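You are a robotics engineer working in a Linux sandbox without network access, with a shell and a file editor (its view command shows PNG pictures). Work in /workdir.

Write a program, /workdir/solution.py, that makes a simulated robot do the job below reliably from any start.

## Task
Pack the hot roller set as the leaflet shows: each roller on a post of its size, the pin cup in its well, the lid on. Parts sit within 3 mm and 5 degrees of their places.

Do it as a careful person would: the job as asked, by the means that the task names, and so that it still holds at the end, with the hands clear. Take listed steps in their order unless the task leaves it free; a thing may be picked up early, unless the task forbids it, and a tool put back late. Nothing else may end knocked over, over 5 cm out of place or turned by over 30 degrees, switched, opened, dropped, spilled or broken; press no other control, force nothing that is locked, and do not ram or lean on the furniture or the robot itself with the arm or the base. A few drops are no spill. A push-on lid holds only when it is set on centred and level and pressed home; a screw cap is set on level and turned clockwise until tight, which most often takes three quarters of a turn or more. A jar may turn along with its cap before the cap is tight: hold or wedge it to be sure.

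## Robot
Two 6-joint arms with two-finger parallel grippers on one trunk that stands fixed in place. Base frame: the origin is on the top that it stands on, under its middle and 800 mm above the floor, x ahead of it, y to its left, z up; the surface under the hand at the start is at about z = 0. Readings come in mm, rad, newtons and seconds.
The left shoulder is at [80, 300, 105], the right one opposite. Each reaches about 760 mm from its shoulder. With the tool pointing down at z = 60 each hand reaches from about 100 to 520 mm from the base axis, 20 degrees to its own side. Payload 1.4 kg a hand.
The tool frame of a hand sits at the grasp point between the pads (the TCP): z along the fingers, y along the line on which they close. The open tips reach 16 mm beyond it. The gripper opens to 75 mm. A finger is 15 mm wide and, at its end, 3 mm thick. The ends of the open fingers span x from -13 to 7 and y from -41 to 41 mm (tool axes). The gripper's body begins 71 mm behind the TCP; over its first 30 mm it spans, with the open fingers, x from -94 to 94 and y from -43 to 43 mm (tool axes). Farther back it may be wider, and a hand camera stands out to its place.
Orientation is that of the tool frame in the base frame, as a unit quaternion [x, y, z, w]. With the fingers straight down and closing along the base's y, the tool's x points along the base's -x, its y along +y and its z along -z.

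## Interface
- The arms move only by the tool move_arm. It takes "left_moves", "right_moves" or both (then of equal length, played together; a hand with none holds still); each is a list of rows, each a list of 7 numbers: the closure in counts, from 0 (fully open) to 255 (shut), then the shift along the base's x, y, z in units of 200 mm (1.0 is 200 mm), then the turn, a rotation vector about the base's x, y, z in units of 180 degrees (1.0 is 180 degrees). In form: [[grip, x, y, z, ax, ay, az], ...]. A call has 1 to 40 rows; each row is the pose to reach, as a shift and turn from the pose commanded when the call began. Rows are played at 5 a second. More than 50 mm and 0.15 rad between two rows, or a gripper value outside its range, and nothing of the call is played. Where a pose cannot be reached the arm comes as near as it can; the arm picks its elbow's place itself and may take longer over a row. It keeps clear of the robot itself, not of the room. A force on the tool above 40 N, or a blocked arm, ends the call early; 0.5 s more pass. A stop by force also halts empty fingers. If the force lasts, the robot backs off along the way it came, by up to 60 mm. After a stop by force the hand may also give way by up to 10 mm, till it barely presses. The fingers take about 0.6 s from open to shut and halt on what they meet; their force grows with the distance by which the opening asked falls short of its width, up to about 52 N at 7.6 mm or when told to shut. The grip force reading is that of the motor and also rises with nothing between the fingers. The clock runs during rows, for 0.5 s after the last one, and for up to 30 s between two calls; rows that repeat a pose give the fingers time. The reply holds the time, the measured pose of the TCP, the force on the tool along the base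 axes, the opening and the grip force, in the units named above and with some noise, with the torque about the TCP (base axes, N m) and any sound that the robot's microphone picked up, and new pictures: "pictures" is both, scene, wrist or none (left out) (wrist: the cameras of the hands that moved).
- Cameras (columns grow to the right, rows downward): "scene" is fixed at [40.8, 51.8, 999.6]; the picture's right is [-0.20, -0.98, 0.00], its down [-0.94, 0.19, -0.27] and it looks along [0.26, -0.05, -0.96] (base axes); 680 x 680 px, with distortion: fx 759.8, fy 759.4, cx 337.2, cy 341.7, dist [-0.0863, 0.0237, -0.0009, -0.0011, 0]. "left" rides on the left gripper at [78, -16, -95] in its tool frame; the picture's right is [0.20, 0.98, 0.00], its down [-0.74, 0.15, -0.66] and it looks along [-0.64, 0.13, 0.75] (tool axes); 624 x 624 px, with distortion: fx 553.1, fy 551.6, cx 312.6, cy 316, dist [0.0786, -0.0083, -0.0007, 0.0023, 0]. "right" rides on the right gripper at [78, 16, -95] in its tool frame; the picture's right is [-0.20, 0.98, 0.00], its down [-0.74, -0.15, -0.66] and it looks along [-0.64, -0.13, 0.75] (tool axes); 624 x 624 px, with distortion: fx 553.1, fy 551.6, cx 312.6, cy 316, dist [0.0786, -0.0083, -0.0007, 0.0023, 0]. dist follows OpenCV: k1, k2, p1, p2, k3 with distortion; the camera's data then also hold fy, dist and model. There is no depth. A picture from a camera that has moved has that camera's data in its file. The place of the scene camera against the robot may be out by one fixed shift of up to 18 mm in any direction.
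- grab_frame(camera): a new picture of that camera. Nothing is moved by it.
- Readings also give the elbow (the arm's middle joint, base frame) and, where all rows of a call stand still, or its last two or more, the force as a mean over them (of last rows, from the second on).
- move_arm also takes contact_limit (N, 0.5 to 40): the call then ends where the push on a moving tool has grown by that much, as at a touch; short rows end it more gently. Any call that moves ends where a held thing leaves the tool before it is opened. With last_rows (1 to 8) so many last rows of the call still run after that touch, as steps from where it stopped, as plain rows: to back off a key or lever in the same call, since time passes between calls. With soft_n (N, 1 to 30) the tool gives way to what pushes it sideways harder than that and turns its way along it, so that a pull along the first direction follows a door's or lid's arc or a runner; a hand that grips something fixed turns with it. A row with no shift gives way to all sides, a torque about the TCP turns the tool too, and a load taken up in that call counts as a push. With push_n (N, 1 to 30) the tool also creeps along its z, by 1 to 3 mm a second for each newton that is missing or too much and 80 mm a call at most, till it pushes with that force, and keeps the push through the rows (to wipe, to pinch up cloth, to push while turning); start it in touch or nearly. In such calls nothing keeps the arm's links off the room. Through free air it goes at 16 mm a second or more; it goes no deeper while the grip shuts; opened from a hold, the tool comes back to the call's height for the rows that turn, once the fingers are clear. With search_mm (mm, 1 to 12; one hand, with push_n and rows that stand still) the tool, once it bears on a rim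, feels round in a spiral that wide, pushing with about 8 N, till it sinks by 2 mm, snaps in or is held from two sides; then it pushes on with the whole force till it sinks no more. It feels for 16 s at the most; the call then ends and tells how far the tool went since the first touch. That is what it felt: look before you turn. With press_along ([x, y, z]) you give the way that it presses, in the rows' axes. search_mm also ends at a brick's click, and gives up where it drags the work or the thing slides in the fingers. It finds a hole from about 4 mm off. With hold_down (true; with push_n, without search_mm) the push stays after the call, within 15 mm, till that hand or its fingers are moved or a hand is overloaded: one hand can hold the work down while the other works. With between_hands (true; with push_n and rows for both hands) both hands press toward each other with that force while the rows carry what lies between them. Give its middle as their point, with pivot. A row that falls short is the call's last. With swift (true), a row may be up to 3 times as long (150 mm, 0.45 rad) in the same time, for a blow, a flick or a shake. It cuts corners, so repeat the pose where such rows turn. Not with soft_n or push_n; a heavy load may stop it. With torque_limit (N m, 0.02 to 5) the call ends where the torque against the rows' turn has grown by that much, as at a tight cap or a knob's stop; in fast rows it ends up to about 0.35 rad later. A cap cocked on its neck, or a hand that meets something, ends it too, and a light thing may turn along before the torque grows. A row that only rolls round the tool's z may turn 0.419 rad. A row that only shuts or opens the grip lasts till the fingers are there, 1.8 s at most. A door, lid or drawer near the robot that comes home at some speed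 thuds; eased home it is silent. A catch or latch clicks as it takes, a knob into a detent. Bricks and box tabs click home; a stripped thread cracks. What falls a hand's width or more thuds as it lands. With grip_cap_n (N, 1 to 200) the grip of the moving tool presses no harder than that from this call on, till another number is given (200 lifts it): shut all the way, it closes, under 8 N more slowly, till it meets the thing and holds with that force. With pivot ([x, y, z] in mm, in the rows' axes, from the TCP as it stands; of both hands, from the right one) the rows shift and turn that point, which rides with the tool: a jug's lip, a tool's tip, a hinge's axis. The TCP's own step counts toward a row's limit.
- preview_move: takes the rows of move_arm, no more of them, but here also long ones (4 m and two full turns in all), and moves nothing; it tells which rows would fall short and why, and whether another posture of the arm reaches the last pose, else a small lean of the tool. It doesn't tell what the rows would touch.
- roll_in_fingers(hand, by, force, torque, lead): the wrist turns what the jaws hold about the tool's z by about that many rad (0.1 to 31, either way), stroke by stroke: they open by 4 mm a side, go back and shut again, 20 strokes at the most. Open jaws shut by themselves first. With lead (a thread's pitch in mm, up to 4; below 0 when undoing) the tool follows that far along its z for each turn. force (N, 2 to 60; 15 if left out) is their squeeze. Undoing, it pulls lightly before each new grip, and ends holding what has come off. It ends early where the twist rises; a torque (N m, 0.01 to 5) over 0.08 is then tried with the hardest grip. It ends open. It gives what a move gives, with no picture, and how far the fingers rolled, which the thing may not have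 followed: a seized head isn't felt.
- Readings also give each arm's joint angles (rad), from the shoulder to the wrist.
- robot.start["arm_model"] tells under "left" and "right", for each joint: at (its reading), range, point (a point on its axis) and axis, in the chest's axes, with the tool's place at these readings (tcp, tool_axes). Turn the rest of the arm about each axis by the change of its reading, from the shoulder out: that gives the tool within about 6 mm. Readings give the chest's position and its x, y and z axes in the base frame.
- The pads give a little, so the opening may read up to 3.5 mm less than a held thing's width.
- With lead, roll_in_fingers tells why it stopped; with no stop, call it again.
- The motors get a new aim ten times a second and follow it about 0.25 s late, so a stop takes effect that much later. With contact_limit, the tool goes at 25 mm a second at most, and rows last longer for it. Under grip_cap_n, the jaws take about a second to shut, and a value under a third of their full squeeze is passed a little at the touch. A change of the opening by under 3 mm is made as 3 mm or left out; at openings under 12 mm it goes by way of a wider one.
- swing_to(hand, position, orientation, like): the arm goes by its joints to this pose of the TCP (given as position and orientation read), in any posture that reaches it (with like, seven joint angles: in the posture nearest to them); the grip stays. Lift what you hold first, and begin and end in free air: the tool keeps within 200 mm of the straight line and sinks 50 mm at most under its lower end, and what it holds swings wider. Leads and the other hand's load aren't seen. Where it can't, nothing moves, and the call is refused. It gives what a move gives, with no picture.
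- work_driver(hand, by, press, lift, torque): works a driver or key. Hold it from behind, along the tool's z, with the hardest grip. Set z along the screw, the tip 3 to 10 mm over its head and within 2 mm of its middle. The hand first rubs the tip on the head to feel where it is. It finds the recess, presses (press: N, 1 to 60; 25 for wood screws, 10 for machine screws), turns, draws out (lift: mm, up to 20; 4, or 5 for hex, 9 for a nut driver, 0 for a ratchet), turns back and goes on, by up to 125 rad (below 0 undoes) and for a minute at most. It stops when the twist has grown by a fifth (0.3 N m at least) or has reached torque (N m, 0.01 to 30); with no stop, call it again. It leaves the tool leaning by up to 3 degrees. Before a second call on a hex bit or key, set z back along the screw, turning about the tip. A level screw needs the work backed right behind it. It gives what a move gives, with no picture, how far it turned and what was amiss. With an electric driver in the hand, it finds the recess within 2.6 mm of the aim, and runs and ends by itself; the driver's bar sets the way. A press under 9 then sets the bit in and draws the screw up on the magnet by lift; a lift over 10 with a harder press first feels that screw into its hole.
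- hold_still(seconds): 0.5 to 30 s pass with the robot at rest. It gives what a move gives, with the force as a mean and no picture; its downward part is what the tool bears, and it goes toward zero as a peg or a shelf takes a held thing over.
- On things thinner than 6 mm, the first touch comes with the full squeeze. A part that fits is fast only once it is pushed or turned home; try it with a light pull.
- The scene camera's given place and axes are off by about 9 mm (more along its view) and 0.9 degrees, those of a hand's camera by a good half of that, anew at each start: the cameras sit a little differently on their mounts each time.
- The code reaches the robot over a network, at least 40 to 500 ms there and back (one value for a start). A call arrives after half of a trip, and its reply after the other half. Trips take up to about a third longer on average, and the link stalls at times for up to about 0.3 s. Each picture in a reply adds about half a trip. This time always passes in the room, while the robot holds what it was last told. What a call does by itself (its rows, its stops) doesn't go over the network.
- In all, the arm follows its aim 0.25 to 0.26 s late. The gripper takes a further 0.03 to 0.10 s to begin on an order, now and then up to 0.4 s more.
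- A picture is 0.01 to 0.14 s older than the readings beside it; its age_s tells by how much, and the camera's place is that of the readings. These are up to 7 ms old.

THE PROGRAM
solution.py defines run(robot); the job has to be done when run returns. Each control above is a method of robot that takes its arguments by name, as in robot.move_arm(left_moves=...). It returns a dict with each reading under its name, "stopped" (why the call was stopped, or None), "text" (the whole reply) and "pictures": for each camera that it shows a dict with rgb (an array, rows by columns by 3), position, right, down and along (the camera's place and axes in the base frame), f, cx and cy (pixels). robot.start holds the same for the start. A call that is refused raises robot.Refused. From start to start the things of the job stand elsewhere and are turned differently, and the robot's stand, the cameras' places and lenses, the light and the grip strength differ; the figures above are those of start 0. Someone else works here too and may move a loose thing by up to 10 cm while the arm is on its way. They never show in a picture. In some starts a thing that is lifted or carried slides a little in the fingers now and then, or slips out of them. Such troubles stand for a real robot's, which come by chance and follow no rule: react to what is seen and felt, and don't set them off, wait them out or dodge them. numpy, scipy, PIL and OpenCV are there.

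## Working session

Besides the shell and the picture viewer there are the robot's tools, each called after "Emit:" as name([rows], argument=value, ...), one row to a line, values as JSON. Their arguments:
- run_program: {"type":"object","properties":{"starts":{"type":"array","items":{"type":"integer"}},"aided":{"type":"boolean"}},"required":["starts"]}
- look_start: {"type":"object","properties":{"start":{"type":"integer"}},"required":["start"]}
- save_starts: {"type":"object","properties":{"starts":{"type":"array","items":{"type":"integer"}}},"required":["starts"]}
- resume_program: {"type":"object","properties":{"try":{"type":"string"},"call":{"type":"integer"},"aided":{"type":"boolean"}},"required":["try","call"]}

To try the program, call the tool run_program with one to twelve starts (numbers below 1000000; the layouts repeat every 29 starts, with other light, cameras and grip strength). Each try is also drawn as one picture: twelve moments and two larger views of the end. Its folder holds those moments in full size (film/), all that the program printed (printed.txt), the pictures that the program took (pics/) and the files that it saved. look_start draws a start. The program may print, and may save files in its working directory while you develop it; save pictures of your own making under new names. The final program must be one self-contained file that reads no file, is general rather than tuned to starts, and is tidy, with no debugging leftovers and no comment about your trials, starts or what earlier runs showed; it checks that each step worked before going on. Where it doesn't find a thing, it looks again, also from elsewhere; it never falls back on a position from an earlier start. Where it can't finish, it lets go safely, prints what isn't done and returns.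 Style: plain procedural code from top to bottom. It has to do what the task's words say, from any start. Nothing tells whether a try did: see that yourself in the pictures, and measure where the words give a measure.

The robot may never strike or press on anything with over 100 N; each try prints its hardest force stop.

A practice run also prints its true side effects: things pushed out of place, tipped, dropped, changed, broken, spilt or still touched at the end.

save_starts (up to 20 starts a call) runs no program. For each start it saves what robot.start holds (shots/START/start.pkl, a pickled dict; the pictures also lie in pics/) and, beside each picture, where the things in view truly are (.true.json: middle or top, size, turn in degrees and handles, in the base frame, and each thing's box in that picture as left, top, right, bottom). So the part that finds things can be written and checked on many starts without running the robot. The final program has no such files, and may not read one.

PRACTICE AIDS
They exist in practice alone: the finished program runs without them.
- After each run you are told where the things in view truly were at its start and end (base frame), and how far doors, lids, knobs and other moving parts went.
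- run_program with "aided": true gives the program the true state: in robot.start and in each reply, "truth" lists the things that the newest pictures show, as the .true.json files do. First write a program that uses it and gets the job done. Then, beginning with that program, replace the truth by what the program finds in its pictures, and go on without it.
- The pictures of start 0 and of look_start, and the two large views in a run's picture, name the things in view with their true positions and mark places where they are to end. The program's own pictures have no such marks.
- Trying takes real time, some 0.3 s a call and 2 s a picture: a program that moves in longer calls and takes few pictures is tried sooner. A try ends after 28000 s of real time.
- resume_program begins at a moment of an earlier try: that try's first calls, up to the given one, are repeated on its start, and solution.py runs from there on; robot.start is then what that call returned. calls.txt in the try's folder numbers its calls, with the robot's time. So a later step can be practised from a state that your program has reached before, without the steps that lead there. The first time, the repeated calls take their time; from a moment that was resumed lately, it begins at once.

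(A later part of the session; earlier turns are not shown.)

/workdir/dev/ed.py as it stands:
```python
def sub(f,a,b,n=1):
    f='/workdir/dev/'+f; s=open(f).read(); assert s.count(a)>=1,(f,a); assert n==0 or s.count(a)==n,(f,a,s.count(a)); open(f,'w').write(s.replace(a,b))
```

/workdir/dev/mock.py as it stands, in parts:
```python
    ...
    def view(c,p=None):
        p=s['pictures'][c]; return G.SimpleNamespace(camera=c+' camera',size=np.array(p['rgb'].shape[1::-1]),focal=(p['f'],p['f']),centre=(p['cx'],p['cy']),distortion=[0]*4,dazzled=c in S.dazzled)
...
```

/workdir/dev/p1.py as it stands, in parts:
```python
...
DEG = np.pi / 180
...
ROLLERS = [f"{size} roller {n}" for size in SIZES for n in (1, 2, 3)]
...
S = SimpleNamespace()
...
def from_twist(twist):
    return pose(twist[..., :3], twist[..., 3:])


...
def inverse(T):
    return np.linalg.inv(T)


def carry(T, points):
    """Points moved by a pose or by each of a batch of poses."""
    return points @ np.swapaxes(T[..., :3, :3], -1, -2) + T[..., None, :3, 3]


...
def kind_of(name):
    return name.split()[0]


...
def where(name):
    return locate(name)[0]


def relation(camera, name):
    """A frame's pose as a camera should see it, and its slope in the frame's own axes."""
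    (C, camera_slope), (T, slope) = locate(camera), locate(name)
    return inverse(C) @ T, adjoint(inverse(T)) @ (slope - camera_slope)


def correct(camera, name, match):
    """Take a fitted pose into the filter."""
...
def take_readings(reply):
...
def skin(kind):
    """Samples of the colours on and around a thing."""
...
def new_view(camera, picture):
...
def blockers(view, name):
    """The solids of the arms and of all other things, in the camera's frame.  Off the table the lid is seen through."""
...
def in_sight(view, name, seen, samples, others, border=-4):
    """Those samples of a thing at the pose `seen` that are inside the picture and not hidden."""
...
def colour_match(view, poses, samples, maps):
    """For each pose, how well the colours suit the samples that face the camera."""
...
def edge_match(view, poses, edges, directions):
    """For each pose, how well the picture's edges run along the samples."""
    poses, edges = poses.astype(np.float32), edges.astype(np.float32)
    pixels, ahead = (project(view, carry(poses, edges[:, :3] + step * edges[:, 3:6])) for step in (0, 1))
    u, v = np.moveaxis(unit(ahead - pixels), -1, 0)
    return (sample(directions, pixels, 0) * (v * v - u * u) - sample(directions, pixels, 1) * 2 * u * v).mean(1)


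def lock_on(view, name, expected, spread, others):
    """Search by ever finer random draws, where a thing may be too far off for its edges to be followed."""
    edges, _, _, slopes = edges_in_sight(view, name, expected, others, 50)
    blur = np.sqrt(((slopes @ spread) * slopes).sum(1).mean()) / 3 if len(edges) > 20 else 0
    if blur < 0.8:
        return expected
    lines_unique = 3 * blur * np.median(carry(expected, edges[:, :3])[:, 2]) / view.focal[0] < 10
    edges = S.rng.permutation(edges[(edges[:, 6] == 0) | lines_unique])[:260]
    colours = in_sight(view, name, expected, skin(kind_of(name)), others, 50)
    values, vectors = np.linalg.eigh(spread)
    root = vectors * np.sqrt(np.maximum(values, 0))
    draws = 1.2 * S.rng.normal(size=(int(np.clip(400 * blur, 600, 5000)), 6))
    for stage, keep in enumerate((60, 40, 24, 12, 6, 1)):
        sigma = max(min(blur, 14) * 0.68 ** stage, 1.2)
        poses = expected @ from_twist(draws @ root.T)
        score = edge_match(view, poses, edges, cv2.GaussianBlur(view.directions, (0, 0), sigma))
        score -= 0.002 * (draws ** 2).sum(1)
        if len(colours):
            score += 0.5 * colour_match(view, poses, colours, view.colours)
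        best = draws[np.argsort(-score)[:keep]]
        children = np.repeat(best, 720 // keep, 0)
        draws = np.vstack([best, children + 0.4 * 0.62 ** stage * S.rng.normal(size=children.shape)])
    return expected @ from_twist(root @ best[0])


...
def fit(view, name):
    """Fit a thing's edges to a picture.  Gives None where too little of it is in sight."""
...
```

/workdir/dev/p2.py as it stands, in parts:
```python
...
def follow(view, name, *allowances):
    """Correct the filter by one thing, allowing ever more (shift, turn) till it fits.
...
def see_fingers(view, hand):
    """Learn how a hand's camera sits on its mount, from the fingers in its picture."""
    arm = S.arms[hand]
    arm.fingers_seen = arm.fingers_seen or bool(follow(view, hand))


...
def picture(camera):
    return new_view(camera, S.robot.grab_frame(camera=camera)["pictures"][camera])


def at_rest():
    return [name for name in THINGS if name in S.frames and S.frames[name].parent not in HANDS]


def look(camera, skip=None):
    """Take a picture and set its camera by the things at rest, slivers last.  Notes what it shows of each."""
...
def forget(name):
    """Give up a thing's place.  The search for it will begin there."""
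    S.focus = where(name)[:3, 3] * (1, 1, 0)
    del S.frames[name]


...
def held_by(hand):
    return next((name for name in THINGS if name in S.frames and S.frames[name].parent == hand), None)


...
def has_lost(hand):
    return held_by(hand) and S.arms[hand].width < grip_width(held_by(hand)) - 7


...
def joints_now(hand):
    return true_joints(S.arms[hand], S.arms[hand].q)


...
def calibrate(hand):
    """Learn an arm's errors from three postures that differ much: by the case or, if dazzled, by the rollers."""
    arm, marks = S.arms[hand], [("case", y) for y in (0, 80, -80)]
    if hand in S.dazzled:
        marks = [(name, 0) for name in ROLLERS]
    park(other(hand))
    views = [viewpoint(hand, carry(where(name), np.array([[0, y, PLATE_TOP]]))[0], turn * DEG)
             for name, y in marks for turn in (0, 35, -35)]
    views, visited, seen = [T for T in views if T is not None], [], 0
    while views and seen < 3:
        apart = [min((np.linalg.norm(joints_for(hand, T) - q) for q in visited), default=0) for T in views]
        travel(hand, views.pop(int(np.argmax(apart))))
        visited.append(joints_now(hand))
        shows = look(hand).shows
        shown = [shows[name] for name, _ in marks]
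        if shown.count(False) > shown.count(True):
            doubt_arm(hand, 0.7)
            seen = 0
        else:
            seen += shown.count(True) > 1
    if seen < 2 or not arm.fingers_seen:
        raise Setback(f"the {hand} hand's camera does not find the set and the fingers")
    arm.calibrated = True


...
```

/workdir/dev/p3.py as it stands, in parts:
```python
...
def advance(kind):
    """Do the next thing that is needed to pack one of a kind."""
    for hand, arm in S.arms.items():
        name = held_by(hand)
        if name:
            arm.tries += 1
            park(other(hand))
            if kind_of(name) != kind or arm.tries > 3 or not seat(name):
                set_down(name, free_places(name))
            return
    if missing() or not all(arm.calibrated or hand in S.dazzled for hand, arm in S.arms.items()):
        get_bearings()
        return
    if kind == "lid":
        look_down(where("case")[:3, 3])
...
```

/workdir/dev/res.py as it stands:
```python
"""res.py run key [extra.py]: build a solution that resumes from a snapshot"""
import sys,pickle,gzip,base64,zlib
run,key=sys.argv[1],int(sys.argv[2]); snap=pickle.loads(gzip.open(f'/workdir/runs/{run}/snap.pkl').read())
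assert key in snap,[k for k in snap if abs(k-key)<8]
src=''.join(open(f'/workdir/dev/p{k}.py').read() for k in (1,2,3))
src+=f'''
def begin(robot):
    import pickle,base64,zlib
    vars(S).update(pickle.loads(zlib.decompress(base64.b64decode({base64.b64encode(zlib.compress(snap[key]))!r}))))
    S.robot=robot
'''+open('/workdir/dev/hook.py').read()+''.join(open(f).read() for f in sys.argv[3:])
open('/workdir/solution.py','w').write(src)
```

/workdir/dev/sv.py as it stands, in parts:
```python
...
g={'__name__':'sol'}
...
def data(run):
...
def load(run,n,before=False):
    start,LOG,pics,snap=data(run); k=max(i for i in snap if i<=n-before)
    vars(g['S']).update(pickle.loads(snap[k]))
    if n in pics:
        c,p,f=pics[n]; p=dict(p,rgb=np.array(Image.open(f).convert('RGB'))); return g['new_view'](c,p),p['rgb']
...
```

```bash
cd /workdir/dev; cut -c1-210 ../runs/038_start27/trace.txt | head -130
```

```text
[0] plan cup [124.   79.3   1.7] right cost 51.7 gap 9 pitch 0 None
[2] travel left [165.9 591.4 180. ] err [ 0.2  0.9 -2.4 -0.   0.3  0. ] F[1.6 3.3 0.7] w51.7 t425.9
[3] travel right [ 346.8 -138.6  160. ] err [ 1.3 -1.6  1.1 -0.1  0.1  0.2] F[1.1 0.9 0.7] w74.9 t431.9
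[4] look right ok l1 m2 BAD 
[5] travel right [ 245.1 -187.8  160. ] err [-1.2 -0.1  1.2 -0.2 -0.2  0. ] F[-0.4  0.8  0.4] w74.9 t435.9
[6] look right ok s1 s2 BAD 
[7] travel right [ 269.1 -191.1  160. ] err [ 0.2 -0.5 -2.  -0.   0.4  0.4] F[1.3 1.  2.1] w74.9 t441.3
[8] look right ok l3 BAD 
[9] travel right [338.  -80.5 160. ] err [ 0.   0.5  0.2 -0.2  0.2 -0. ] F[1.3 0.8 1.8] w74.9 t446.5
[10] look right ok  BAD 
[11] travel right [315.3 -79.3 160. ] err [ 0.3 -0.3 -1.9  0.   0.3  0.2] F[ 0.2 -0.4  0.1] w74.9 t452.1
[12] look right ok  BAD 
[13] travel right [ 256.6 -193.2  160. ] err [-1.2  0.5  1.1 -0.  -0.4 -0.4] F[0.7 0.7 1.3] w74.9 t456.3
[14] look right ok m3 s2 BAD 
[14] plan cup [119.7  86.7   1.6] right cost 51.1 gap 9 pitch 0 None
[16] travel right [119.   86.5  74.5] err [-0.3  0.1 -0.3  0.1 -0.  -0.1] F[ 0.7 -3.8 -0.7] w52.1 t467.3
[17] look right ok  BAD 
[17] follow cup None cp:90/.44/.39/.7 None [119.7  86.7   1.6  -1.6  -0.7 165.2]
[17] SETBACK in take the cup is not where it was
[18] RECOVERED
[20] travel right [ 165.9 -591.2  180. ] err [ 0.7 -1.7  1.9  0.1 -0.2 -0.2] F[ 0.7 -0.8  0.1] w52.1 t482.1
[22] travel left [ 69.1  -9.7 286.1] err [ 0.5 -1.1  2.9  0.6 -0.1  0.1] F[0.1 0.  0.4] w51.7 t490.6
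[23] grip (75.0,) F[ 1.  -0.4  0.7] w74.9 t491.9
[24] find left camera cp[117,85,2]
[24] stock left camera missing  True packed 9
[24] SEARCHED
[24] plan cup [117.2  85.2   1.7] right cost 52.6 gap 9 pitch 0 None
[26] travel left [165.9 591.4 180. ] err [ 1.6  0.1 -2.2  0.3  0.5 -0.3] F[-0.5 -0.9 -0.6] w74.9 t502.6
[28] travel right [117.4  87.3  74.6] err [ 1.1 -0.3  0.9  0.1 -0.   0.2] F[-0.6  0.1 -1.3] w52.1 t513.9
[29] look right ok  BAD 
[29] follow cup None cp:49/.71/.38/.1 None [117.2  85.2   1.7  -3.8  -0.1 -12.9]
[29] SETBACK in take the cup is not where it was
[30] RECOVERED
[32] travel right [ 165.9 -591.2  180. ] err [ 0.8 -0.8  0.8 -0.1 -0.3  0.2] F[-0.8  0.6 -0.3] w52.1 t528.1
[33] travel left [126.   -3.1 287.1] err [ 1.1  1.8  0.7  0.4 -0.3  0.5] F[0.  1.  0.3] w74.9 t535.0
[34] find left camera cp[120,89,0]
[34] stock left camera missing  True packed 9
[34] SEARCHED
[34] plan cup [119.9  88.7   0.2] right cost 53.3 gap 9 pitch 15 None
[35] travel left [165.9 591.4 180. ] err [ 0.1 -1.  -2.5  0.3  0.3 -0.2] F[0.8 0.8 0.5] w74.9 t544.0
[38] travel right [117.9  88.4  73.1] err [ 1.4 -0.2  2.5  0.6 -0.2  0.2] F[0.8 4.5 1.5] w52.1 t564.8
[39] look right ok  BAD 
[39] follow cup None cp:29/.71/.57/.0 None [119.9  88.7   0.2  -4.9  -1.4 166. ]
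[39] SETBACK in take the cup is not where it was
[40] RECOVERED
[43] travel right [ 165.9 -591.2  180. ] err [ 0.7 -1.1  1.  -0.  -0.3 -0.2] F[ 0.3  1.5 -0.4] w52.1 t588.7
[44] travel left [108.1   1.8 288.5] err [ 1.4  1.7  4.1  0.8 -0.3  0.4] F[0.4 0.1 1.4] w74.9 t595.6
[45] find left camera cp[120,89,1]
[45] stock left camera missing  True packed 9
[45] SEARCHED
[45] plan cup [119.7  88.7   0.6] right cost 53.4 gap 9 pitch 10 None
[46] travel left [165.9 591.4 180. ] err [ 1.4 -0.8 -3.5  0.2  0.7 -0.1] F[-0.7 -1.5 -1.9] w74.9 t604.2
[48] travel right [117.5  88.7  73.5] err [ 1.6  0.1  0.1 -0.   0.1  0.3] F[ 1.3 -2.5 -0.3] w52.1 t615.8
[49] look right ok  BAD 
[49] follow cup None cp:72/.26/.25/.4 None [119.7  88.7   0.6  -5.3  -0.7 165.2]
[49] SETBACK in take the cup is not where it was
[50] RECOVERED
[52] travel right [ 165.9 -591.2  180. ] err [ 0.5 -0.2  0.1  0.1 -0.2  0.2] F[ 0.3  1.9 -1.4] w52.1 t630.4
[54] travel left [108.7 -24.7 269.5] err [ 0.7  0.1  1.1  0.2 -0.3  0. ] F[ 1.5 -2.3  2.6] w74.9 t639.0
[55] find left camera cp[118,85,2]
[55] stock left camera missing  True packed 9
[55] SEARCHED
[55] plan cup [118.3  85.    2.4] right cost 56.2 gap 9 pitch 10 None
[57] travel left [165.9 591.4 180. ] err [ 1.3  0.9  0.8  0.2 -0.2 -0.1] F[ 0.6  0.  -0.3] w74.9 t649.7
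[59] travel right [117.2  87.2  75.3] err [-1.3  1.6  2.9  0.4 -0.3 -0.3] F[0.1 0.  1.2] w52.1 t662.0
[60] look right ok  BAD 
[60] follow cup True cp:105/.54/.42/1.0 None [122.3  59.4   3.4   4.5  -0.2 -12.6]
[60] == take cup None [None, None]
[60] plan cup [122.3  59.4   3.4] right cost 52.4 gap 9 pitch 0 None
[62] travel right [121.9  56.9  76.3] err [ 0.1 -1.4  0.7 -0.1 -0.1 -0.1] F[ 0.3 -0.5  0.1] w52.1 t675.6
[63] look right ok  BAD 
[63] follow cup False cp:122/.50/.38/.9 None [122.3  59.4   3.4   4.5  -0.2 -12.6]
[63] SETBACK in take the cup is not where it was
[64] RECOVERED
[66] travel right [ 165.9 -591.2  180. ] err [-1.   0.8  1.5  0.2 -0.4  0. ] F[ 0.3  0.3 -2. ] w52.1 t689.0
[68] travel left [ 94.8 -12.4 281.5] err [ 0.7  0.7  1.  -0.  -0.   0.2] F[ 0.4 -0.6  0. ] w74.9 t697.6
[69] stock left camera missing cp True packed 9
[70] travel left [ 30.4 -93.5 289.1] err [-0.9  0.  -1.7 -0.1 -0.3 -0. ] F[ 0.3 -1.  -1. ] w74.9 t700.9
[71] stock left camera missing cp True packed 9
[72] travel left [ 161.7 -200.4  270. ] err [-1.6 -0.1 -1.9 -0.3  0.  -0.2] F[ 2.  -1.5  2.6] w74.9 t704.3
[73] follow lid False ld:162/.41/.39/.3 None [ 293.5 -407.5    4.7   -0.5   -0.    -1.1]
[73] stock left camera missing cp ld True packed 9
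[74] travel left [ 265.2 -280.3  221.1] err [-3.4 -0.1  0.3 -0.1  0.1 -0.3] F[-2.7  5.  -2.5] w74.9 t709.0
[75] find left camera ld[319,-423,5]
[75] stock left camera missing cp True packed 9
[76] travel left [312.8 -75.1 267.3] err [ 0.5 -1.4  0.6  0.4  0.   0.3] F[-0.5 -1.2 -0.8] w74.9 t715.0
[77] stock left camera missing cp True packed 9
[78] travel left [293.9 188.5 272.3] err [-1.3 -2.2  2.4  0.2  0.5  0.2] F[-2.4 -0.6 -4.6] w74.9 t720.0
[79] stock left camera missing cp True packed 9
[80] travel left [ 140.8 -227.3  252.7] err [ 2.6  0.6 -3.1 -0.1 -0.6 -0.3] F[-5.9  7.9 -5.3] w74.9 t726.1
[81] stock left camera missing cp True packed 9
[82] travel left [ -19.8 -188.4  269.5] err [ 0.4 -1.9 -2.7 -0.3  0.3 -0.2] F[ 0.6 -4.   2.5] w74.9 t729.7
[83] stock left camera missing cp True packed 9
[84] travel left [-10.4 106.5 232.6] err [ 0.1 -0.9  4.9  1.3  0.2  0.3] F[0.6 1.  0.2] w74.9 t734.3
[85] find left camera cp[121,86,1]
[85] stock left camera missing  True packed 9
[85] SEARCHED
[85] plan cup [121.   86.    1.3] right cost 54.4 gap 9 pitch 10 None
[87] travel left [165.9 591.4 180. ] err [ 1.2 -1.  -1.4  0.1  0.3  0.3] F[1.7 3.  3.4] w74.9 t744.9
[89] travel right [118.7  86.3  74.3] err [ 1.4 -0.   6.5  0.4 -0.3  0.3] F[-1.2  3.5  3.6] w52.1 t756.7
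[90] look right ok  BAD 
[90] follow cup True cp:123/.62/.48/.9 None [125.6  68.9   0.1  -2.5 -10.  167.9]
[90] == take cup None [None, None]
[90] plan cup [125.6  68.9   0.1] right cost 55.2 gap 9 pitch 10 None
[91] travel right [124.2  65.2  72.9] err [-1.4  6.5  9.3  2.5 -0.5 -0.4] F[-0.9  1.3  4.2] w52.1 t760.9
[92] look right ok  BAD 
[92] follow cup True cp:87/.59/.47/.9 None [120.9  69.5   1.7  -5.1 -17.  168.1]
[94] SETBACK in settle something is in the way of the right hand
[95] RECOVERED
[95] plan cup [120.9  69.5   1.7] right cost 56.9 gap 9 pitch 5 None
[96] travel right [118.3  63.2  74. ] err [-0.1  1.9  0.4 -0.  -0.2 -0.4] F[-0.3 -0.8 -0.1] w74.9 t772.3
[97] look right ok  BAD 
[97] follow cup True cp:119/.63/.47/.9 None [124.7  72.6   5.5  -3.5 -13.8 170.2]
[106]   settle err [-0.4 -1.2 -2.   0.   0.6  0.1] sag [-0.1  0.3  0.1 -0.  -0.1 -0.2] F[-0.6 -0.9 -0.2] w74.9 t783.6
[107]   glide  [122.9  67.4  38.1] err [-0.8 -1.1  1.7 -0.2  0.6 -0. ] F[-0.3 -0.6  1.5] w74.9 t785.7
[108]   settle err [-0.7 -1.2  1.8 -0.5  0.2  0.2] sag [-0.1  0.3  0.2 -0.3 -0.1 -0.2] F[-1.1 -1.1  1.2] w74.9 t787.0
[109] grip (0, 18) F[0.3 0.6 1.9] w67.3 t789.1
[110]   glide  [123.   65.5  64.3] err [ 1.  -0.7 -6.2  0.   0.8 -0.2] F[-0.4 -1.2 -0.3] w67.3 t791.1
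[110] == take cup None [None, 'cup']
[111] travel right [ 297.5 -228.3  161.5] err [ 2.   0.1 -1.   0.5  0.  -0.2] F[ 0.1 -0.8 -1.4] w67.3 t796.1
[112] look right ok l1 BAD 
[112] follow cup True cp:113/.52/.44/.9 right [ 5.2  2.3 30.5 -7.8 -0.1 89.8]
[113] travel right [ 299.9 -225.7  115.7] err [-0.  -1.3  0.3  0.1  0.2  0.3] F[ 0.1 -0.6  1. ] w67.3 t798.7
[114] look right ok  BAD 
[114] follow cup True cp:114/.55/.43/.9 right [ 5.3  2.4 30.3 -7.8 -0.1 89.7]
[115]   glide  [ 300.  -225.6   96.3] err [-5.6 -6.4  6.3 -1.1  1.2 -0.2] F[ 0.1 -1.5  5.9] w67.3 t801.2
[116] look right ok  BAD 
[116] follow cup True cp:113/.52/.43/.9 right [ 5.2  2.4 30.2 -7.6 -0.1 89.7]
[124]   settle err [-6.7 -8.2  7.8 -1.9  2.2 -0.1] sag [ 0.3  1.5  1.1 -1.5 -0.5  0.2] F[-0.6 -3.5 13.3] w67.3 t814.2
[125]   DIP [14.7 12.9  9.   2.9 -2.5 -0.2] F[-0.8 -2.5 13.1] w67.3 t818.5
```

View /workdir/runs/038_start27/film.png

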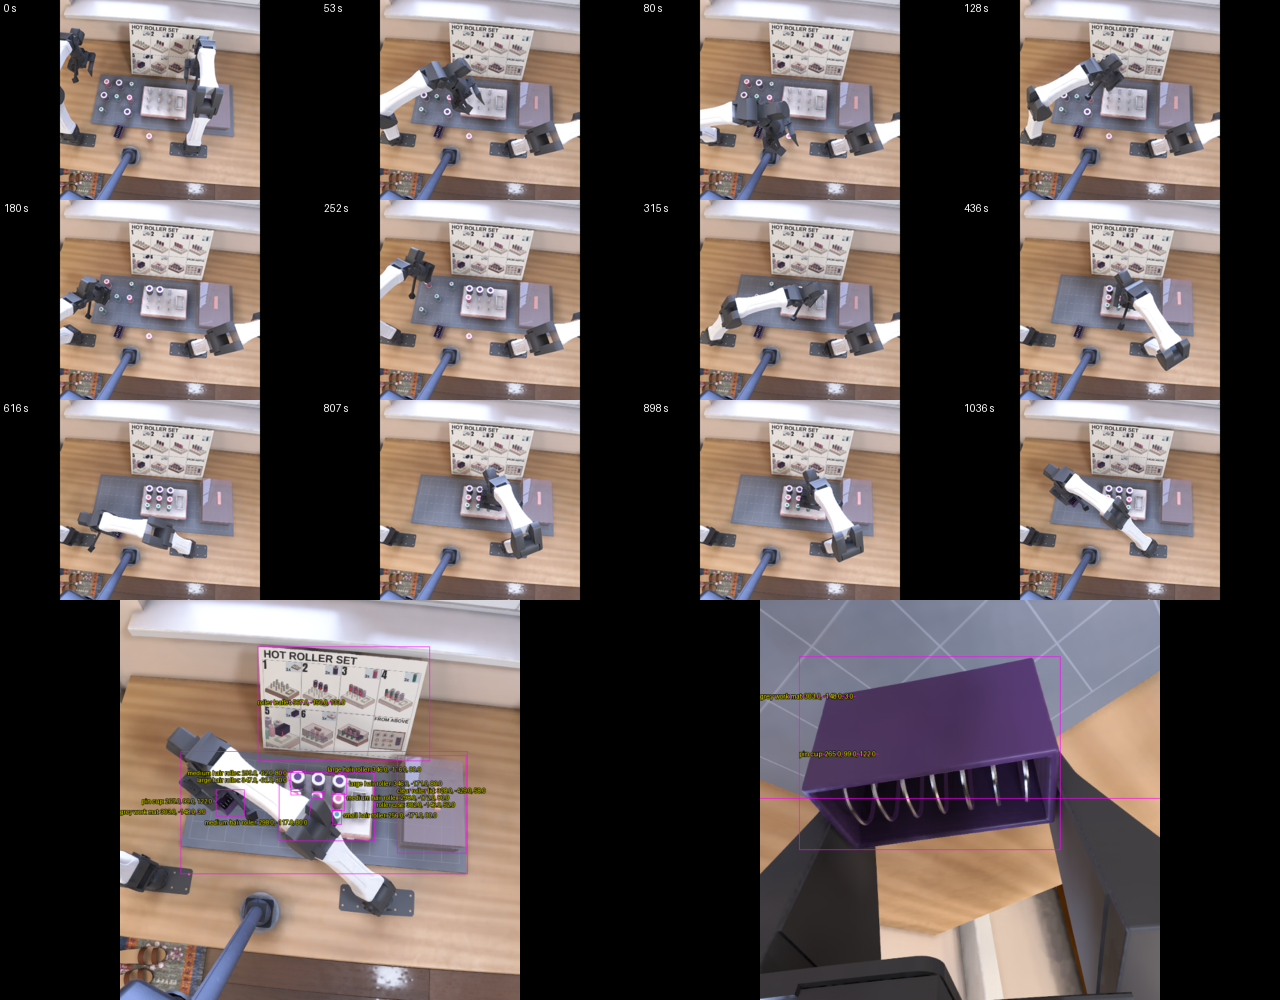

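```bash
cd /workdir/dev; cat sv.py | head -60; ls ../runs/038_start27/pics | head -20; export OMP_NUM_THREADS=1 OPENBLAS_NUM_THREADS=1; python3 sv.py 038_start27:4 6 8 10 14 17
```

```text
"""snapshot viewer: sv.py [-b] run:call ...  (call = trace index just after the picture); -b shows the state before it"""
import os; os.environ['OMP_NUM_THREADS']=os.environ['OPENBLAS_NUM_THREADS']='1'
import pickle,gzip,glob,sys,numpy as np
from PIL import Image
g={'__name__':'sol'}
exec(''.join(open(f'/workdir/dev/p{k}.py').read() for k in (1,2,3)),g); exec(open('/workdir/dev/tu.py').read(),g)
_C={}
def data(run):
    if run not in _C:
        d=glob.glob(f'/workdir/runs/{run}')[0]; start,LOG=pickle.load(open(d+'/log.pkl','rb'))
        files=sorted(glob.glob(d+'/pics/*.png'),key=lambda f:int(os.path.basename(f).split('_')[0])); q={c:[f for f in files if f.endswith(c+'.png')][1:] for c in('left','right','scene')}
        pics={}
        for i,(k,a,r) in enumerate(LOG):
            for c,p in r['pictures'].items(): pics[i+1]=(c,p,q[c].pop(0))
        _C[run]=(start,LOG,pics,pickle.loads(gzip.open(d+'/snap.pkl').read()))
    return _C[run]
def load(run,n,before=False):
    start,LOG,pics,snap=data(run); k=max(i for i in snap if i<=n-before)
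    vars(g['S']).update(pickle.loads(snap[k]))
    if n in pics:
        c,p,f=pics[n]; p=dict(p,rgb=np.array(Image.open(f).convert('RGB'))); return g['new_view'](c,p),p['rgb']
if __name__=='__main__':
    ims=[];lab=[]; args=[a for a in sys.argv[1:] if a[0]!='-']; run=None
    for a in args:
        if ':' in a: run,a=a.split(':')
        v,rgb=load(run,int(a),'-b' in sys.argv); ims.append(g['overlay'](v,rgb) if '-r' not in sys.argv else rgb); lab.append(f'{run}:{a}')
    g['sheet'](ims,1 if len(ims)==1 else 2 if len(ims)<5 else 3,size=900 if len(ims)==1 else 700 if len(ims)<5 else 520,labels=lab)
241_left.json
241_left.png
245_right.json
245_right.png
248_right.json
248_right.png
250_right.json
250_right.png
252_right.json
252_right.png
254_right.json
254_right.png
256_right.json
256_right.png
260_right.json
260_right.png
268_left.json
268_left.png
273_right.json
273_right.pngTraceback (most recent call last):
  File "/workdir/dev/sv.py", line 26, in <module>
    v,rgb=load(run,int(a),'-b' in sys.argv); ims.append(g['overlay'](v,rgb) if '-r' not in sys.argv else rgb); lab.append(f'{run}:{a}')
          ~~~~^^^^^^^^^^^^^^^^^^^^^^^^^^^^^
  File "/workdir/dev/sv.py", line 18, in load
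    start,LOG,pics,snap=data(run); k=max(i for i in snap if i<=n-before)
                        ~~~~^^^^^
  File "/workdir/dev/sv.py", line 14, in data
    for c,p in r['pictures'].items(): pics[i+1]=(c,p,q[c].pop(0))
                                                     ~~~~~~~~^^^
IndexError: pop from empty list
```

```bash
cd /workdir/dev; sed -i "s/if f.endswith(c+'.png')\]\[1:\]/if f.endswith(c+'.png')]/; s/        pics={}$/        pics={}; q={c:f[len(f)-sum(c in r['pictures'] for k,a,r in LOG):] for c,f in q.items()}/" sv.py; export OMP_NUM_THREADS=1 OPENBLAS_NUM_THREADS=1; python3 sv.py 038_start27:4 6 8 10 14 17
```

```text
(no output)
```

View /tmp/a.png

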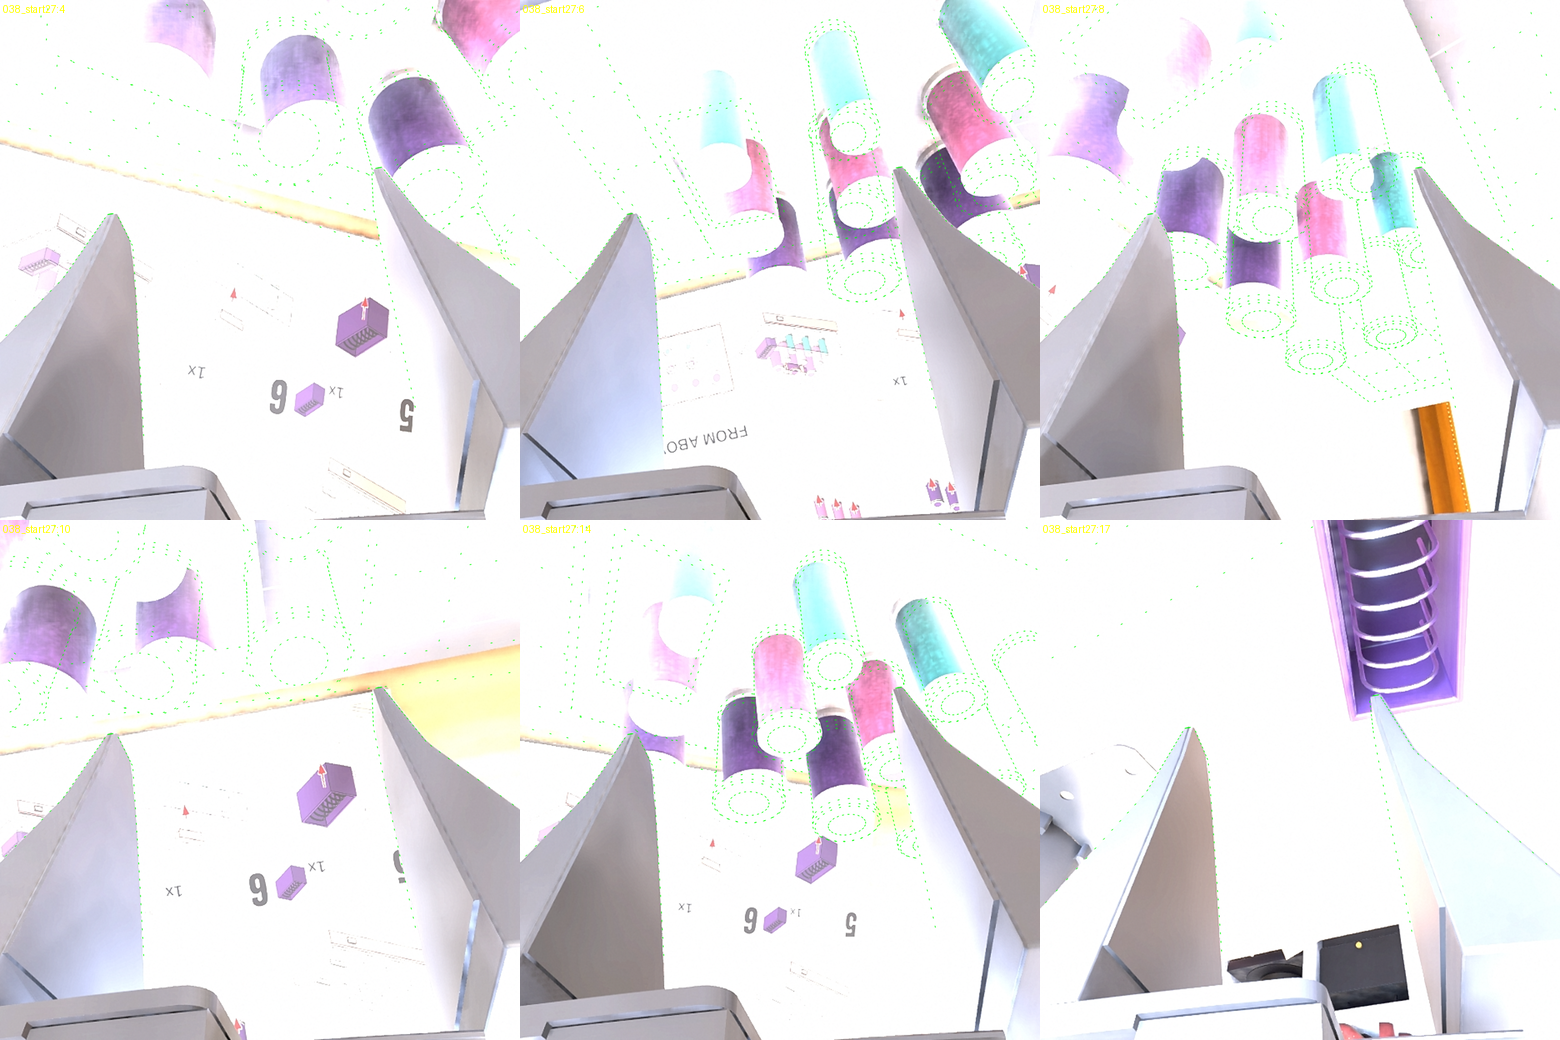

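```bash
cd /workdir/dev; cut -c1-190 ../runs/038_start27/trace.txt | tail -n +131 | tail -45; sed -n '/^def outline/,/^def hull/p' p1.py
```

```text
[177] look right ok  BAD 
[177] follow cup True cp:114/.48/.42/.8 right [ 5.1  2.3 30.  -7.4 -0.4 89.5]
[185]   settle err [  0.3 -10.2   9.2  -2.1  -0.1   0.2] sag [ 0.9  1.5  1.5 -1.5 -1.5  0.9] F[-1.2 -6.8 14.5] w67.3 t913.2
[186]   DIP [-0.7  9.7 22.8  1.5  1.8 -0.2] F[ 1.1 -7.1 24.4] w67.3 t917.0
[187]   glide  [ 298.6 -228.3   95.9] err [ 1.3 -2.6  6.6  1.   0.7 -0.4] F[ 0.1 -4.2 13.3] w67.3 t918.6
[188] look right ok  BAD 
[188] follow cup True cp:114/.51/.43/.9 right [ 5.1  2.4 29.9 -7.4 -0.4 89.5]
[196]   settle err [ 1.6 -4.2  8.6 -1.  -1.1 -0.6] sag [ 0.8  1.5  1.5 -1.5 -1.5  0.9] F[ 1.4 -5.2 13.2] w67.3 t931.6
[197]   DIP [-1.5  3.6 20.8 -0.1  2.  -0.4] F[ 1.6 -5.1 24.4] w67.3 t934.9
[198]   glide  [ 303.2 -226.9   95.9] err [-3.8 -5.5  4.4 -0.4  1.3  0.1] F[ 1.5 -5.8 12.5] w67.3 t936.2
[199] look right ok  BAD 
[199] follow cup True cp:114/.54/.45/.9 right [ 5.2  2.4 29.9 -7.6 -0.4 89.6]
[207]   settle err [-4.2 -6.5  5.5 -1.9  1.2  0.1] sag [ 0.8  1.5  1.5 -1.5 -1.5  0.9] F[ 0.5 -4.4 13.7] w67.3 t949.2
[208]   DIP [ 3.1  5.9 19.1  0.3  0.9 -0.2] F[ 2.  -5.1 23.3] w67.3 t952.9
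[209]   glide  [ 296.2 -223.8   95.9] err [ 3.7 -9.6  4.4  1.   2.4 -0.1] F[ 2.7 -7.1 13. ] w67.3 t954.4
[210] look right ok  BAD 
[210] follow cup True cp:114/.50/.43/.9 right [ 5.2  2.3 29.9 -7.5 -0.4 89.6]
[218]   settle err [  3.2 -10.6   6.   -2.6  -0.   -0. ] sag [ 0.9  1.5  1.5 -1.5 -1.5  1.2] F[ 2.2 -6.  12.1] w67.3 t968.9
[219]   DIP [-4.7 10.6 20.6  1.7  2.6 -0.6] F[ 4.3 -9.2 22.8] w67.3 t972.6
[219] SETBACK in seat the cup does not go in
[220] RECOVERED
[221] travel right [ 299.7 -225.3  157.4] err [ -3.3   6.7 -11.9  -1.9  -0.1   0.4] F[ 0.4 -0.2 -0.1] w67.3 t976.6
[222] look right ok l1 BAD 
[222] follow cup True cp:102/.52/.42/.7 right [ 5.1  2.4 30.1 -7.2 -0.5 89.5]
[223] travel right [ 299.6 -225.2  115.2] err [-4.9  2.2  0.4 -0.8 -0.3  0.2] F[-2.2 -2.3  4.4] w67.3 t979.0
[224] look right ok m2 BAD 
[224] follow cup True cp:114/.52/.43/.8 right [ 5.3  2.4 29.9 -7.6 -0.6 89.4]
[225]   glide  [ 299.6 -225.2   95.9] err [-7.4 -4.2  8.6 -1.4  0.6  0.4] F[ 0.5 -3.3 11.5] w67.3 t981.5
[226] look right ok l1 BAD 
[226] follow cup True cp:114/.51/.42/.9 right [ 5.2  2.4 29.8 -7.5 -0.5 89.4]
[234]   settle err [-9.2 -6.   8.7 -0.8  1.9 -0.3] sag [ 0.4  1.5  1.5 -1.5 -0.8  0.4] F[ 1.2 -4.2 16.9] w67.3 t994.3
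[235]   DIP [ 8.   5.6 21.7 -0.1 -0.3 -0.4] F[ 0.6 -3.5 25.6] w67.3 t998.4
[236]   glide  [ 299.6 -225.2   95.8] err [-7.  -5.4  7.4 -0.9  0.6  0.4] F[-1.3 -4.8 14.4] w67.3 t999.9
[237] look right ok s2 BAD 
[237] follow cup True cp:114/.50/.41/.9 right [ 5.1  2.4 29.9 -7.3 -0.4 89.5]
[245]   settle err [-10.9  -6.8   8.1  -1.5   3.   -0.2] sag [ 0.4  1.5  1.5 -1.5 -0.9  0.3] F[-2.1 -2.9 15.7] w67.3 t1013.5
[246]   DIP [17.5 13.1  9.6  2.8 -2.6  0.1] F[-0.7 -1.8 15.9] w67.3 t1017.9
[247] SETBACK in glide something is in the way of the right hand
[248] RECOVERED
[249] SETBACK in travel something is in the way of the right hand
[250] SETBACK in recover something is in the way of the right hand
[251] SETBACK in recover something is in the way of the right hand
[252] SETBACK in recover something is in the way of the right hand
[253] SETBACK in recover something is in the way of the right hand
[253] packed 9 cpu 48 {'case': [298.7, -142.1, 4.9, -0.0, 0.0, -1.0], 'cup': [265.6, 91.6, 108.3, 2.0, -9.6, 150.9], 'lid': [321.0, -423.1, 4.9, 0.0, 0.2, -0.3]}
def outline(name, eye):
    """Samples of the edges that a thing, or a hand's fingers, can show to an eye."""
    kind = kind_of(name)
    if kind in SIZES:
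        flange, body = FLANGE_RADIUS[kind], BODY_RADIUS[kind]
        edges = [ring(0, 0, z, radius, 22) for z, radius in (
            (62.1, DISC_RADIUS[kind]), (62, flange - 1.15), (61.1, flange), (58, flange), (6.35, body),
            (4.15, flange), (0.2, flange))]
        edges += flanks(0, 0, (7, body), (56, body), eye, 16)
    elif kind == "case":
        edges = box_edges((0, 0, 19.5), (85, 125, 16.6), 9, 8.3, eye)
        edges += box_edges((0, 0, 39.6), (*PLATE_HALF, 4.2), 6, 1.0, eye, faces=(1,))
        edges += rim(0, 35.5, PLATE_HALF, 6)
        edges += rim(WELL_Y, WELL_TOP, (37.8, 22.3), 5) + rim(WELL_Y, WELL_TOP, (34.8, 19.3), 5)
        for size, x in POST_X.items():
            r = POST_RADIUS[size] - 0.05
            for y in POST_Y:
                edges += [ring(x, y, POST_TOP, r - 2.5, 12), ring(x, y, PLATE_TOP, r, 8)]
                edges += flanks(x, y, (46, r), (88, r), eye, 7) + flanks(x, y, (89, r), (94, r - 2.5), eye, 2)
    elif kind == "mat":
        edges = rim(0, 0, MAT_HALF, 11)
        edges += [line((x, -375, 0), (x, 375, 0), 60, 1) for x in range(-125, 126, 50)]
        edges += [line((-125, y, 0), (125, y, 0), 20, 1) for y in range(-375, 376, 50)]
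    elif kind == "cup":
        edges = box_edges((0, 0, CUP_HEIGHT / 2), (*CUP_HALF, CUP_HEIGHT / 2), 4)
        edges += rim(0, CUP_HEIGHT, (31.5, 14.6), 5)
    elif kind == "lid":
        edges = box_edges((0, 0, LID_HEIGHT / 2), (*LID_HALF, LID_HEIGHT / 2), 6, faces=(1, -1))
        edges += box_edges((0, 0, LID_HEIGHT / 2), (*LID_HALF, LID_HEIGHT / 2), 6, 2.0, eye, faces=(0,))
        half = (HANDLE_TOP - HANDLE_FOOT) / 2
        edges += box_edges((0, 0, HANDLE_FOOT + half), (*HANDLE_HALF, half), 3, 2.4, eye)
    else:
        edges, w = [], S.arms[name].width / 2
        for s in (1, -1):
            edges += [line((7.7, s * (w + 2.2), 12.1), (7.7, s * (w + 6.7), -13.6), 16),
                      line((7.7, s * (w + 6.7), -13.6), (8.2, s * (w + 23.9), -55.3), 16),
                      line((7.7, s * (w + 0.3), 13.1), (7.7, s * (w + 1.9), 13.1), 5),
                      line((6.7, s * (w - 0.7), 13.1), (-5.0, s * (w - 0.7), 13.1), 8),
                      line((-5.0, s * (w - 0.7), 13.1), (-42.6, s * (w + 1.0), -30.0), 24)]
    return np.vstack(edges)


def patch(points, normal, colour):
    """Surface samples: point, outward normal and colour."""
    points = np.vstack(points)[:, :3]
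    return np.c_[points, np.broadcast_to(normal, points.shape), np.full(len(points), colour)]


def walls(half, heights, spacing, colour):
    return [patch([rim(0, z, half, spacing)[n] for z in heights], normal, colour)
            for n, normal in enumerate(((1, 0, 0), (-1, 0, 0), (0, 1, 0), (0, -1, 0)))]


def skin(kind):
    """Samples of the colours on and around a thing."""
    up = (0, 0, 1)
    if kind in SIZES:
        colour, flange, disc = ROLLER_COLOUR[kind], FLANGE_RADIUS[kind], DISC_RADIUS[kind]
        around = ring(0, 0, 0, 1, 10)[:, :3]
        parts = [patch([ring(0, 0, 62, disc / 2, 6)], up, colour),
                 patch([ring(0, 0, 62, (disc + flange) / 2, 8)], up, WHITE),
                 patch([ring(0, 0, 0, (disc + flange) / 2, 8)], (0, 0, -1), WHITE)]
        parts += [patch([around * BODY_RADIUS[kind] + (0, 0, z)], around, colour) for z in (11, 24, 38, 51)]
        parts += [patch([around * flange + (0, 0, z)], around, WHITE) for z in (2, 60)]
    elif kind == "case":
        parts = [patch(rim(0, PLATE_TOP, (68, 108), 28), up, WHITE), patch(rim(0, 0, (112, 140), 50), up, DULL),
                 *walls((85, 125), [20], 28, SALMON)]
    elif kind == "cup":
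        parts = [patch(rim(0, CUP_HEIGHT, (30, 13.5), 9), up, PURPLE), *walls(CUP_HALF, [10, 30], 14, PURPLE)]
    elif kind == "lid":
        parts = [patch(rim(0, HANDLE_TOP, (31, 4), 6), up, SALMON), *walls(HANDLE_HALF, [99], 14, SALMON),
                 patch(rim(0, LID_HEIGHT, (112, 72), 14) + rim(0, LID_HEIGHT, (75, 40), 14), up, TINTED)]
    elif kind in HANDS:
        w = S.arms[kind].width / 2
        parts = [patch([(7.7, side * (w + y), z) for side in (1, -1) for z in (8, 0, -8, -16)], (1, 0, -1), colour)
                 for y, colour in ((1.5, DARK), (10, LIGHT))]
        parts += [patch([(-5 - z, side * (w - y), 13 - 1.15 * z) for side in (1, -1) for z in (3, 9, 15, 21)],
                        (1, 0, -1), colour) for y, colour in ((-2, DARK), (3, LIGHT))]
    else:
        parts = [np.zeros((0, 7))]
    return np.vstack(parts)


def hull(points):
```

```bash
cd /workdir/dev; python3 - <<'E'
from ed import sub
sub('p3.py','''    for hand, arm in S.arms.items():
        if has_lost(hand):
            forget(held_by(hand))
''','''    for hand, arm in S.arms.items():
        arm.sag = np.zeros(6)
        if has_lost(hand):
            forget(held_by(hand))
''')
sub('p1.py','''def lock_on(view, name, expected, spread, others):
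    """Search by ever finer random draws, where a thing may be too far off for its edges to be followed."""
''','''def best_draw(expected, spread, count, merit):
    """The pose round an expected one with the highest merit(poses, fineness), by ever finer random draws."""
    values, vectors = np.linalg.eigh(spread)
    root = vectors * np.sqrt(np.maximum(values, 0))
    draws = 1.2 * S.rng.normal(size=(count, 6))
    for stage, keep in enumerate((60, 40, 24, 12, 6, 1)):
        score = merit(expected @ from_twist(draws @ root.T), 0.68 ** stage) - 0.002 * (draws ** 2).sum(1)
        best = draws[np.argsort(-score)[:keep]]
        children = np.repeat(best, 720 // keep, 0)
        draws = np.vstack([best, children + 0.4 * 0.62 ** stage * S.rng.normal(size=children.shape)])
    return expected @ from_twist(root @ best[0])


def lock_on(view, name, expected, spread, others):
    """Search for a thing that may be too far off for its edges to be followed."""
''')
sub('p1.py','''    values, vectors = np.linalg.eigh(spread)
    root = vectors * np.sqrt(np.maximum(values, 0))
    draws = 1.2 * S.rng.normal(size=(int(np.clip(400 * blur, 600, 5000)), 6))
    for stage, keep in enumerate((60, 40, 24, 12, 6, 1)):
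        sigma = max(min(blur, 14) * 0.68 ** stage, 1.2)
        poses = expected @ from_twist(draws @ root.T)
        score = edge_match(view, poses, edges, cv2.GaussianBlur(view.directions, (0, 0), sigma))
        score -= 0.002 * (draws ** 2).sum(1)
        if len(colours):
            score += 0.5 * colour_match(view, poses, colours, view.colours)
        best = draws[np.argsort(-score)[:keep]]
        children = np.repeat(best, 720 // keep, 0)
        draws = np.vstack([best, children + 0.4 * 0.62 ** stage * S.rng.normal(size=children.shape)])
    return expected @ from_twist(root @ best[0])
''','''
    def merit(poses, fineness):
        directions = cv2.GaussianBlur(view.directions, (0, 0), max(min(blur, 14) * fineness, 1.2))
        return edge_match(view, poses, edges, directions) + 0.5 * colour_match(view, poses, colours, view.colours)

    return best_draw(expected, spread, int(np.clip(400 * blur, 600, 5000)), merit)


def lock_on_rollers(view):
    """Set a dazzled camera roughly by all rollers at once, as one alone might be taken for its neighbour."""
    (expected, slope), colours = relation(view.camera, "case"), []
    for name in ROLLERS:
        seen, T = relation(view.camera, name)[0], inverse(where("case")) @ where(name)
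        samples = in_sight(view, name, seen, skin(kind_of(name)), blockers(view, name), 50)
        colours.append(np.c_[carry(T, samples[:, :3]), samples[:, 3:6] @ T[:3, :3].T, samples[:, 6]])

    def merit(poses, fineness):
        return colour_match(view, poses, np.vstack(colours), cv2.GaussianBlur(view.colours, (0, 0), 10 * fineness))

    best = best_draw(expected, slope @ S.cov @ slope.T, 5000, merit)
    weight = np.diag(np.repeat([4, 2 * DEG], 3) ** -2.0)
    correct(view.camera, "case", SimpleNamespace(pose=best, weight=weight, pull=np.zeros(6)))
''')
E
cat > t_daz2.py <<'E'
from sv import *
G=g['SimpleNamespace'](**g); S=G.S
run='038_start27'; start,LOG,pics,snap=data(run)
load(run,4,True); ims=[]; lab=[]
for n in range(4,18):
    k,a,r=LOG[n-1]
    if k=='move_arm': G.take_readings(r)
    if n in pics:
        c,p,f=pics[n]; rgb=np.array(Image.open(f).convert('RGB')); v=G.new_view(c,dict(p,rgb=rgb))
        G.see_fingers(v,c); T=G.where(c)
        if n<15: G.lock_on_rollers(v)
        T1=G.where(c)
        out=[]
        for name in G.at_rest():
            m=G.fit(v,name); ok=G.follow(v,name)
            if m: out.append(f"{name[0]}{name[-1]}:{ok}:{m.count}/{m.support:.2f}/{m.weakest:.2f}/{m.colour or 0:.1f}")
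        print(n,(T1-T)[:3,3].round(1),(G.where(c)-T1)[:3,3].round(1),' '.join(out))
        ims.append(g['overlay'](v,rgb)); lab.append(str(n))
g['sheet'](ims,4,size=420,labels=lab)
E
export OMP_NUM_THREADS=1 OPENBLAS_NUM_THREADS=1; python3 t_daz2.py
```

```text
4 [-12.3  -7.6  17. ] [ 5.5  1.  -1.6] l1:True:41/0.53/0.48/0.7 l2:True:50/0.62/0.59/0.6
6 [-0.9  0.4 -1.6] [-1.9  2.  -3.2] l1:None:49/0.68/0.60/0.5 l2:True:48/0.54/0.51/0.6 m1:None:67/0.39/0.32/0.7 m2:True:41/0.70/0.66/0.7 m3:None:35/0.38/0.32/0.7 s1:None:60/0.35/0.29/0.8 s2:True:42/0.45/0.38/0.7 s3:True:46/0.56/0.54/0.6
8 [-0.2 -0.3 -0.3] [-0.   1.7 -0.5] l1:True:41/0.56/0.50/0.7 l2:True:41/0.52/0.45/0.6 m1:True:36/0.55/0.48/0.7 m2:None:32/0.47/0.35/0.7 m3:None:38/0.35/0.34/0.5 s1:None:36/0.27/0.22/0.7 s3:None:39/0.53/0.32/0.6
10 [-0.4  0.3 -0.1] [-0.   2.1  1.1] l2:True:29/0.69/0.57/0.6
12 [-0.1 -0.1 -0.3] [0. 0. 0.] l2:None:29/0.39/0.40/0.6
14 [-0.  -0.3 -0.3] [ 0.4 -1.2 -0.4] l1:True:52/0.61/0.44/0.6 l2:True:53/0.57/0.55/0.7 m1:None:43/0.45/0.44/0.6 m2:None:36/0.34/0.32/0.7 s1:None:56/0.29/0.28/0.6 s2:None:25/0.29/0.26/0.5 s3:True:43/0.56/0.41/0.6
17 [0. 0. 0.] [ 1.8 -3.2 -3.7] cp:True:53/0.48/0.45/1.0
```

View /tmp/a.png

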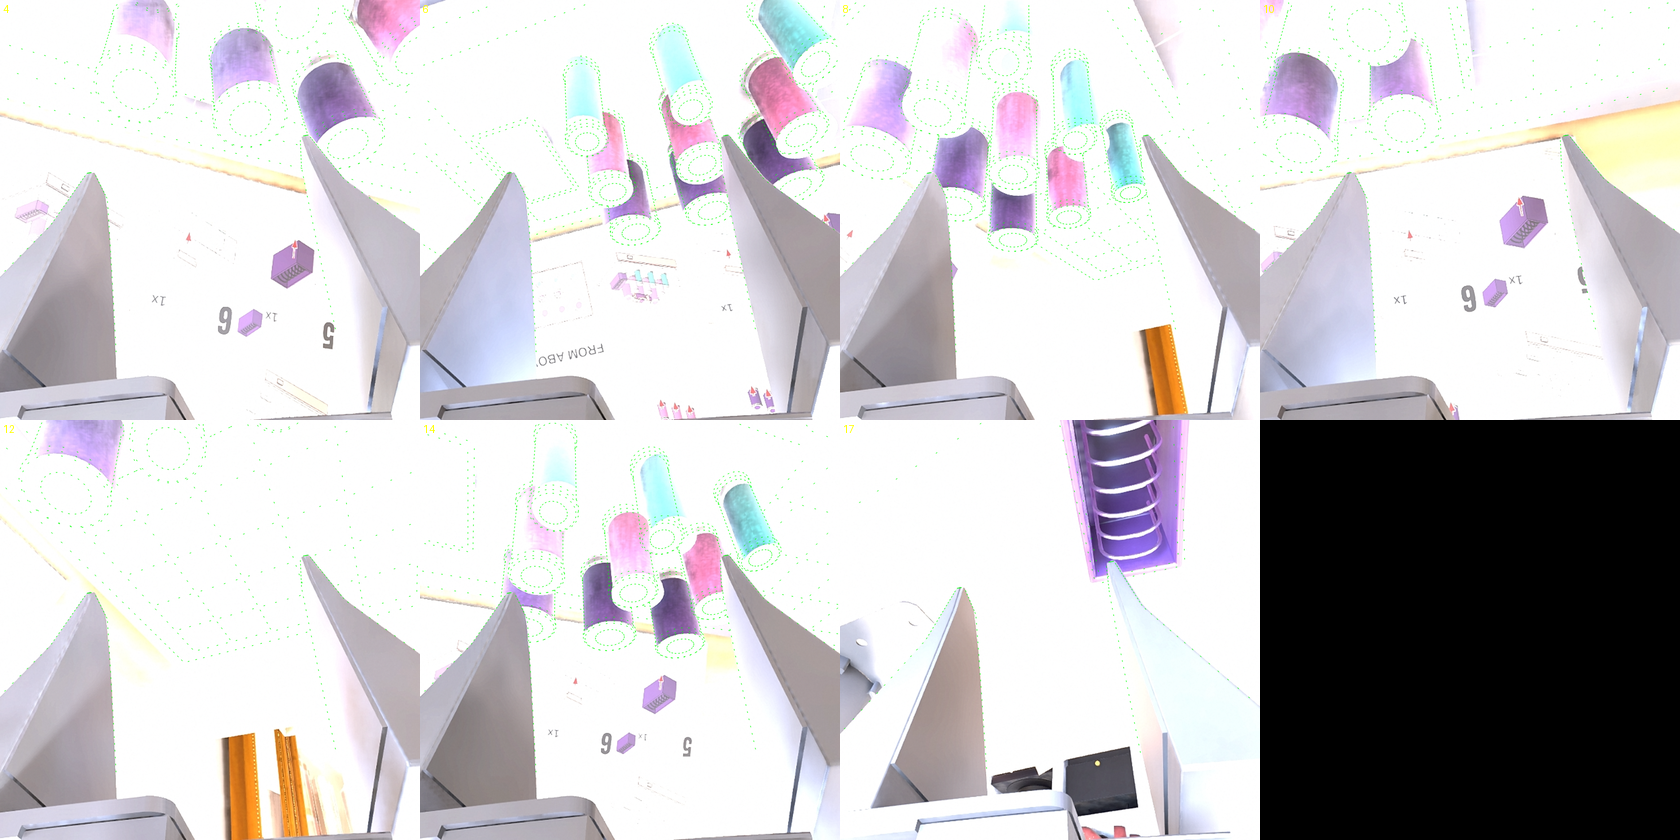

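```bash
cd /workdir/dev; python3 - <<'E'
from ed import sub
sub('p2.py','''        marks = [(name, 0) for name in ROLLERS]
''','''        marks = [(name, 0) for name in reversed(ROLLERS)]
''')
sub('p2.py','''        visited.append(joints_now(hand))
        shows = look(hand).shows
''','''        visited.append(joints_now(hand))
        if hand in S.dazzled:
            lock_on_rollers(picture(hand))
        shows = look(hand).shows
''')
E
python3 res.py 037_start27 203
```

```text
(no output)
```

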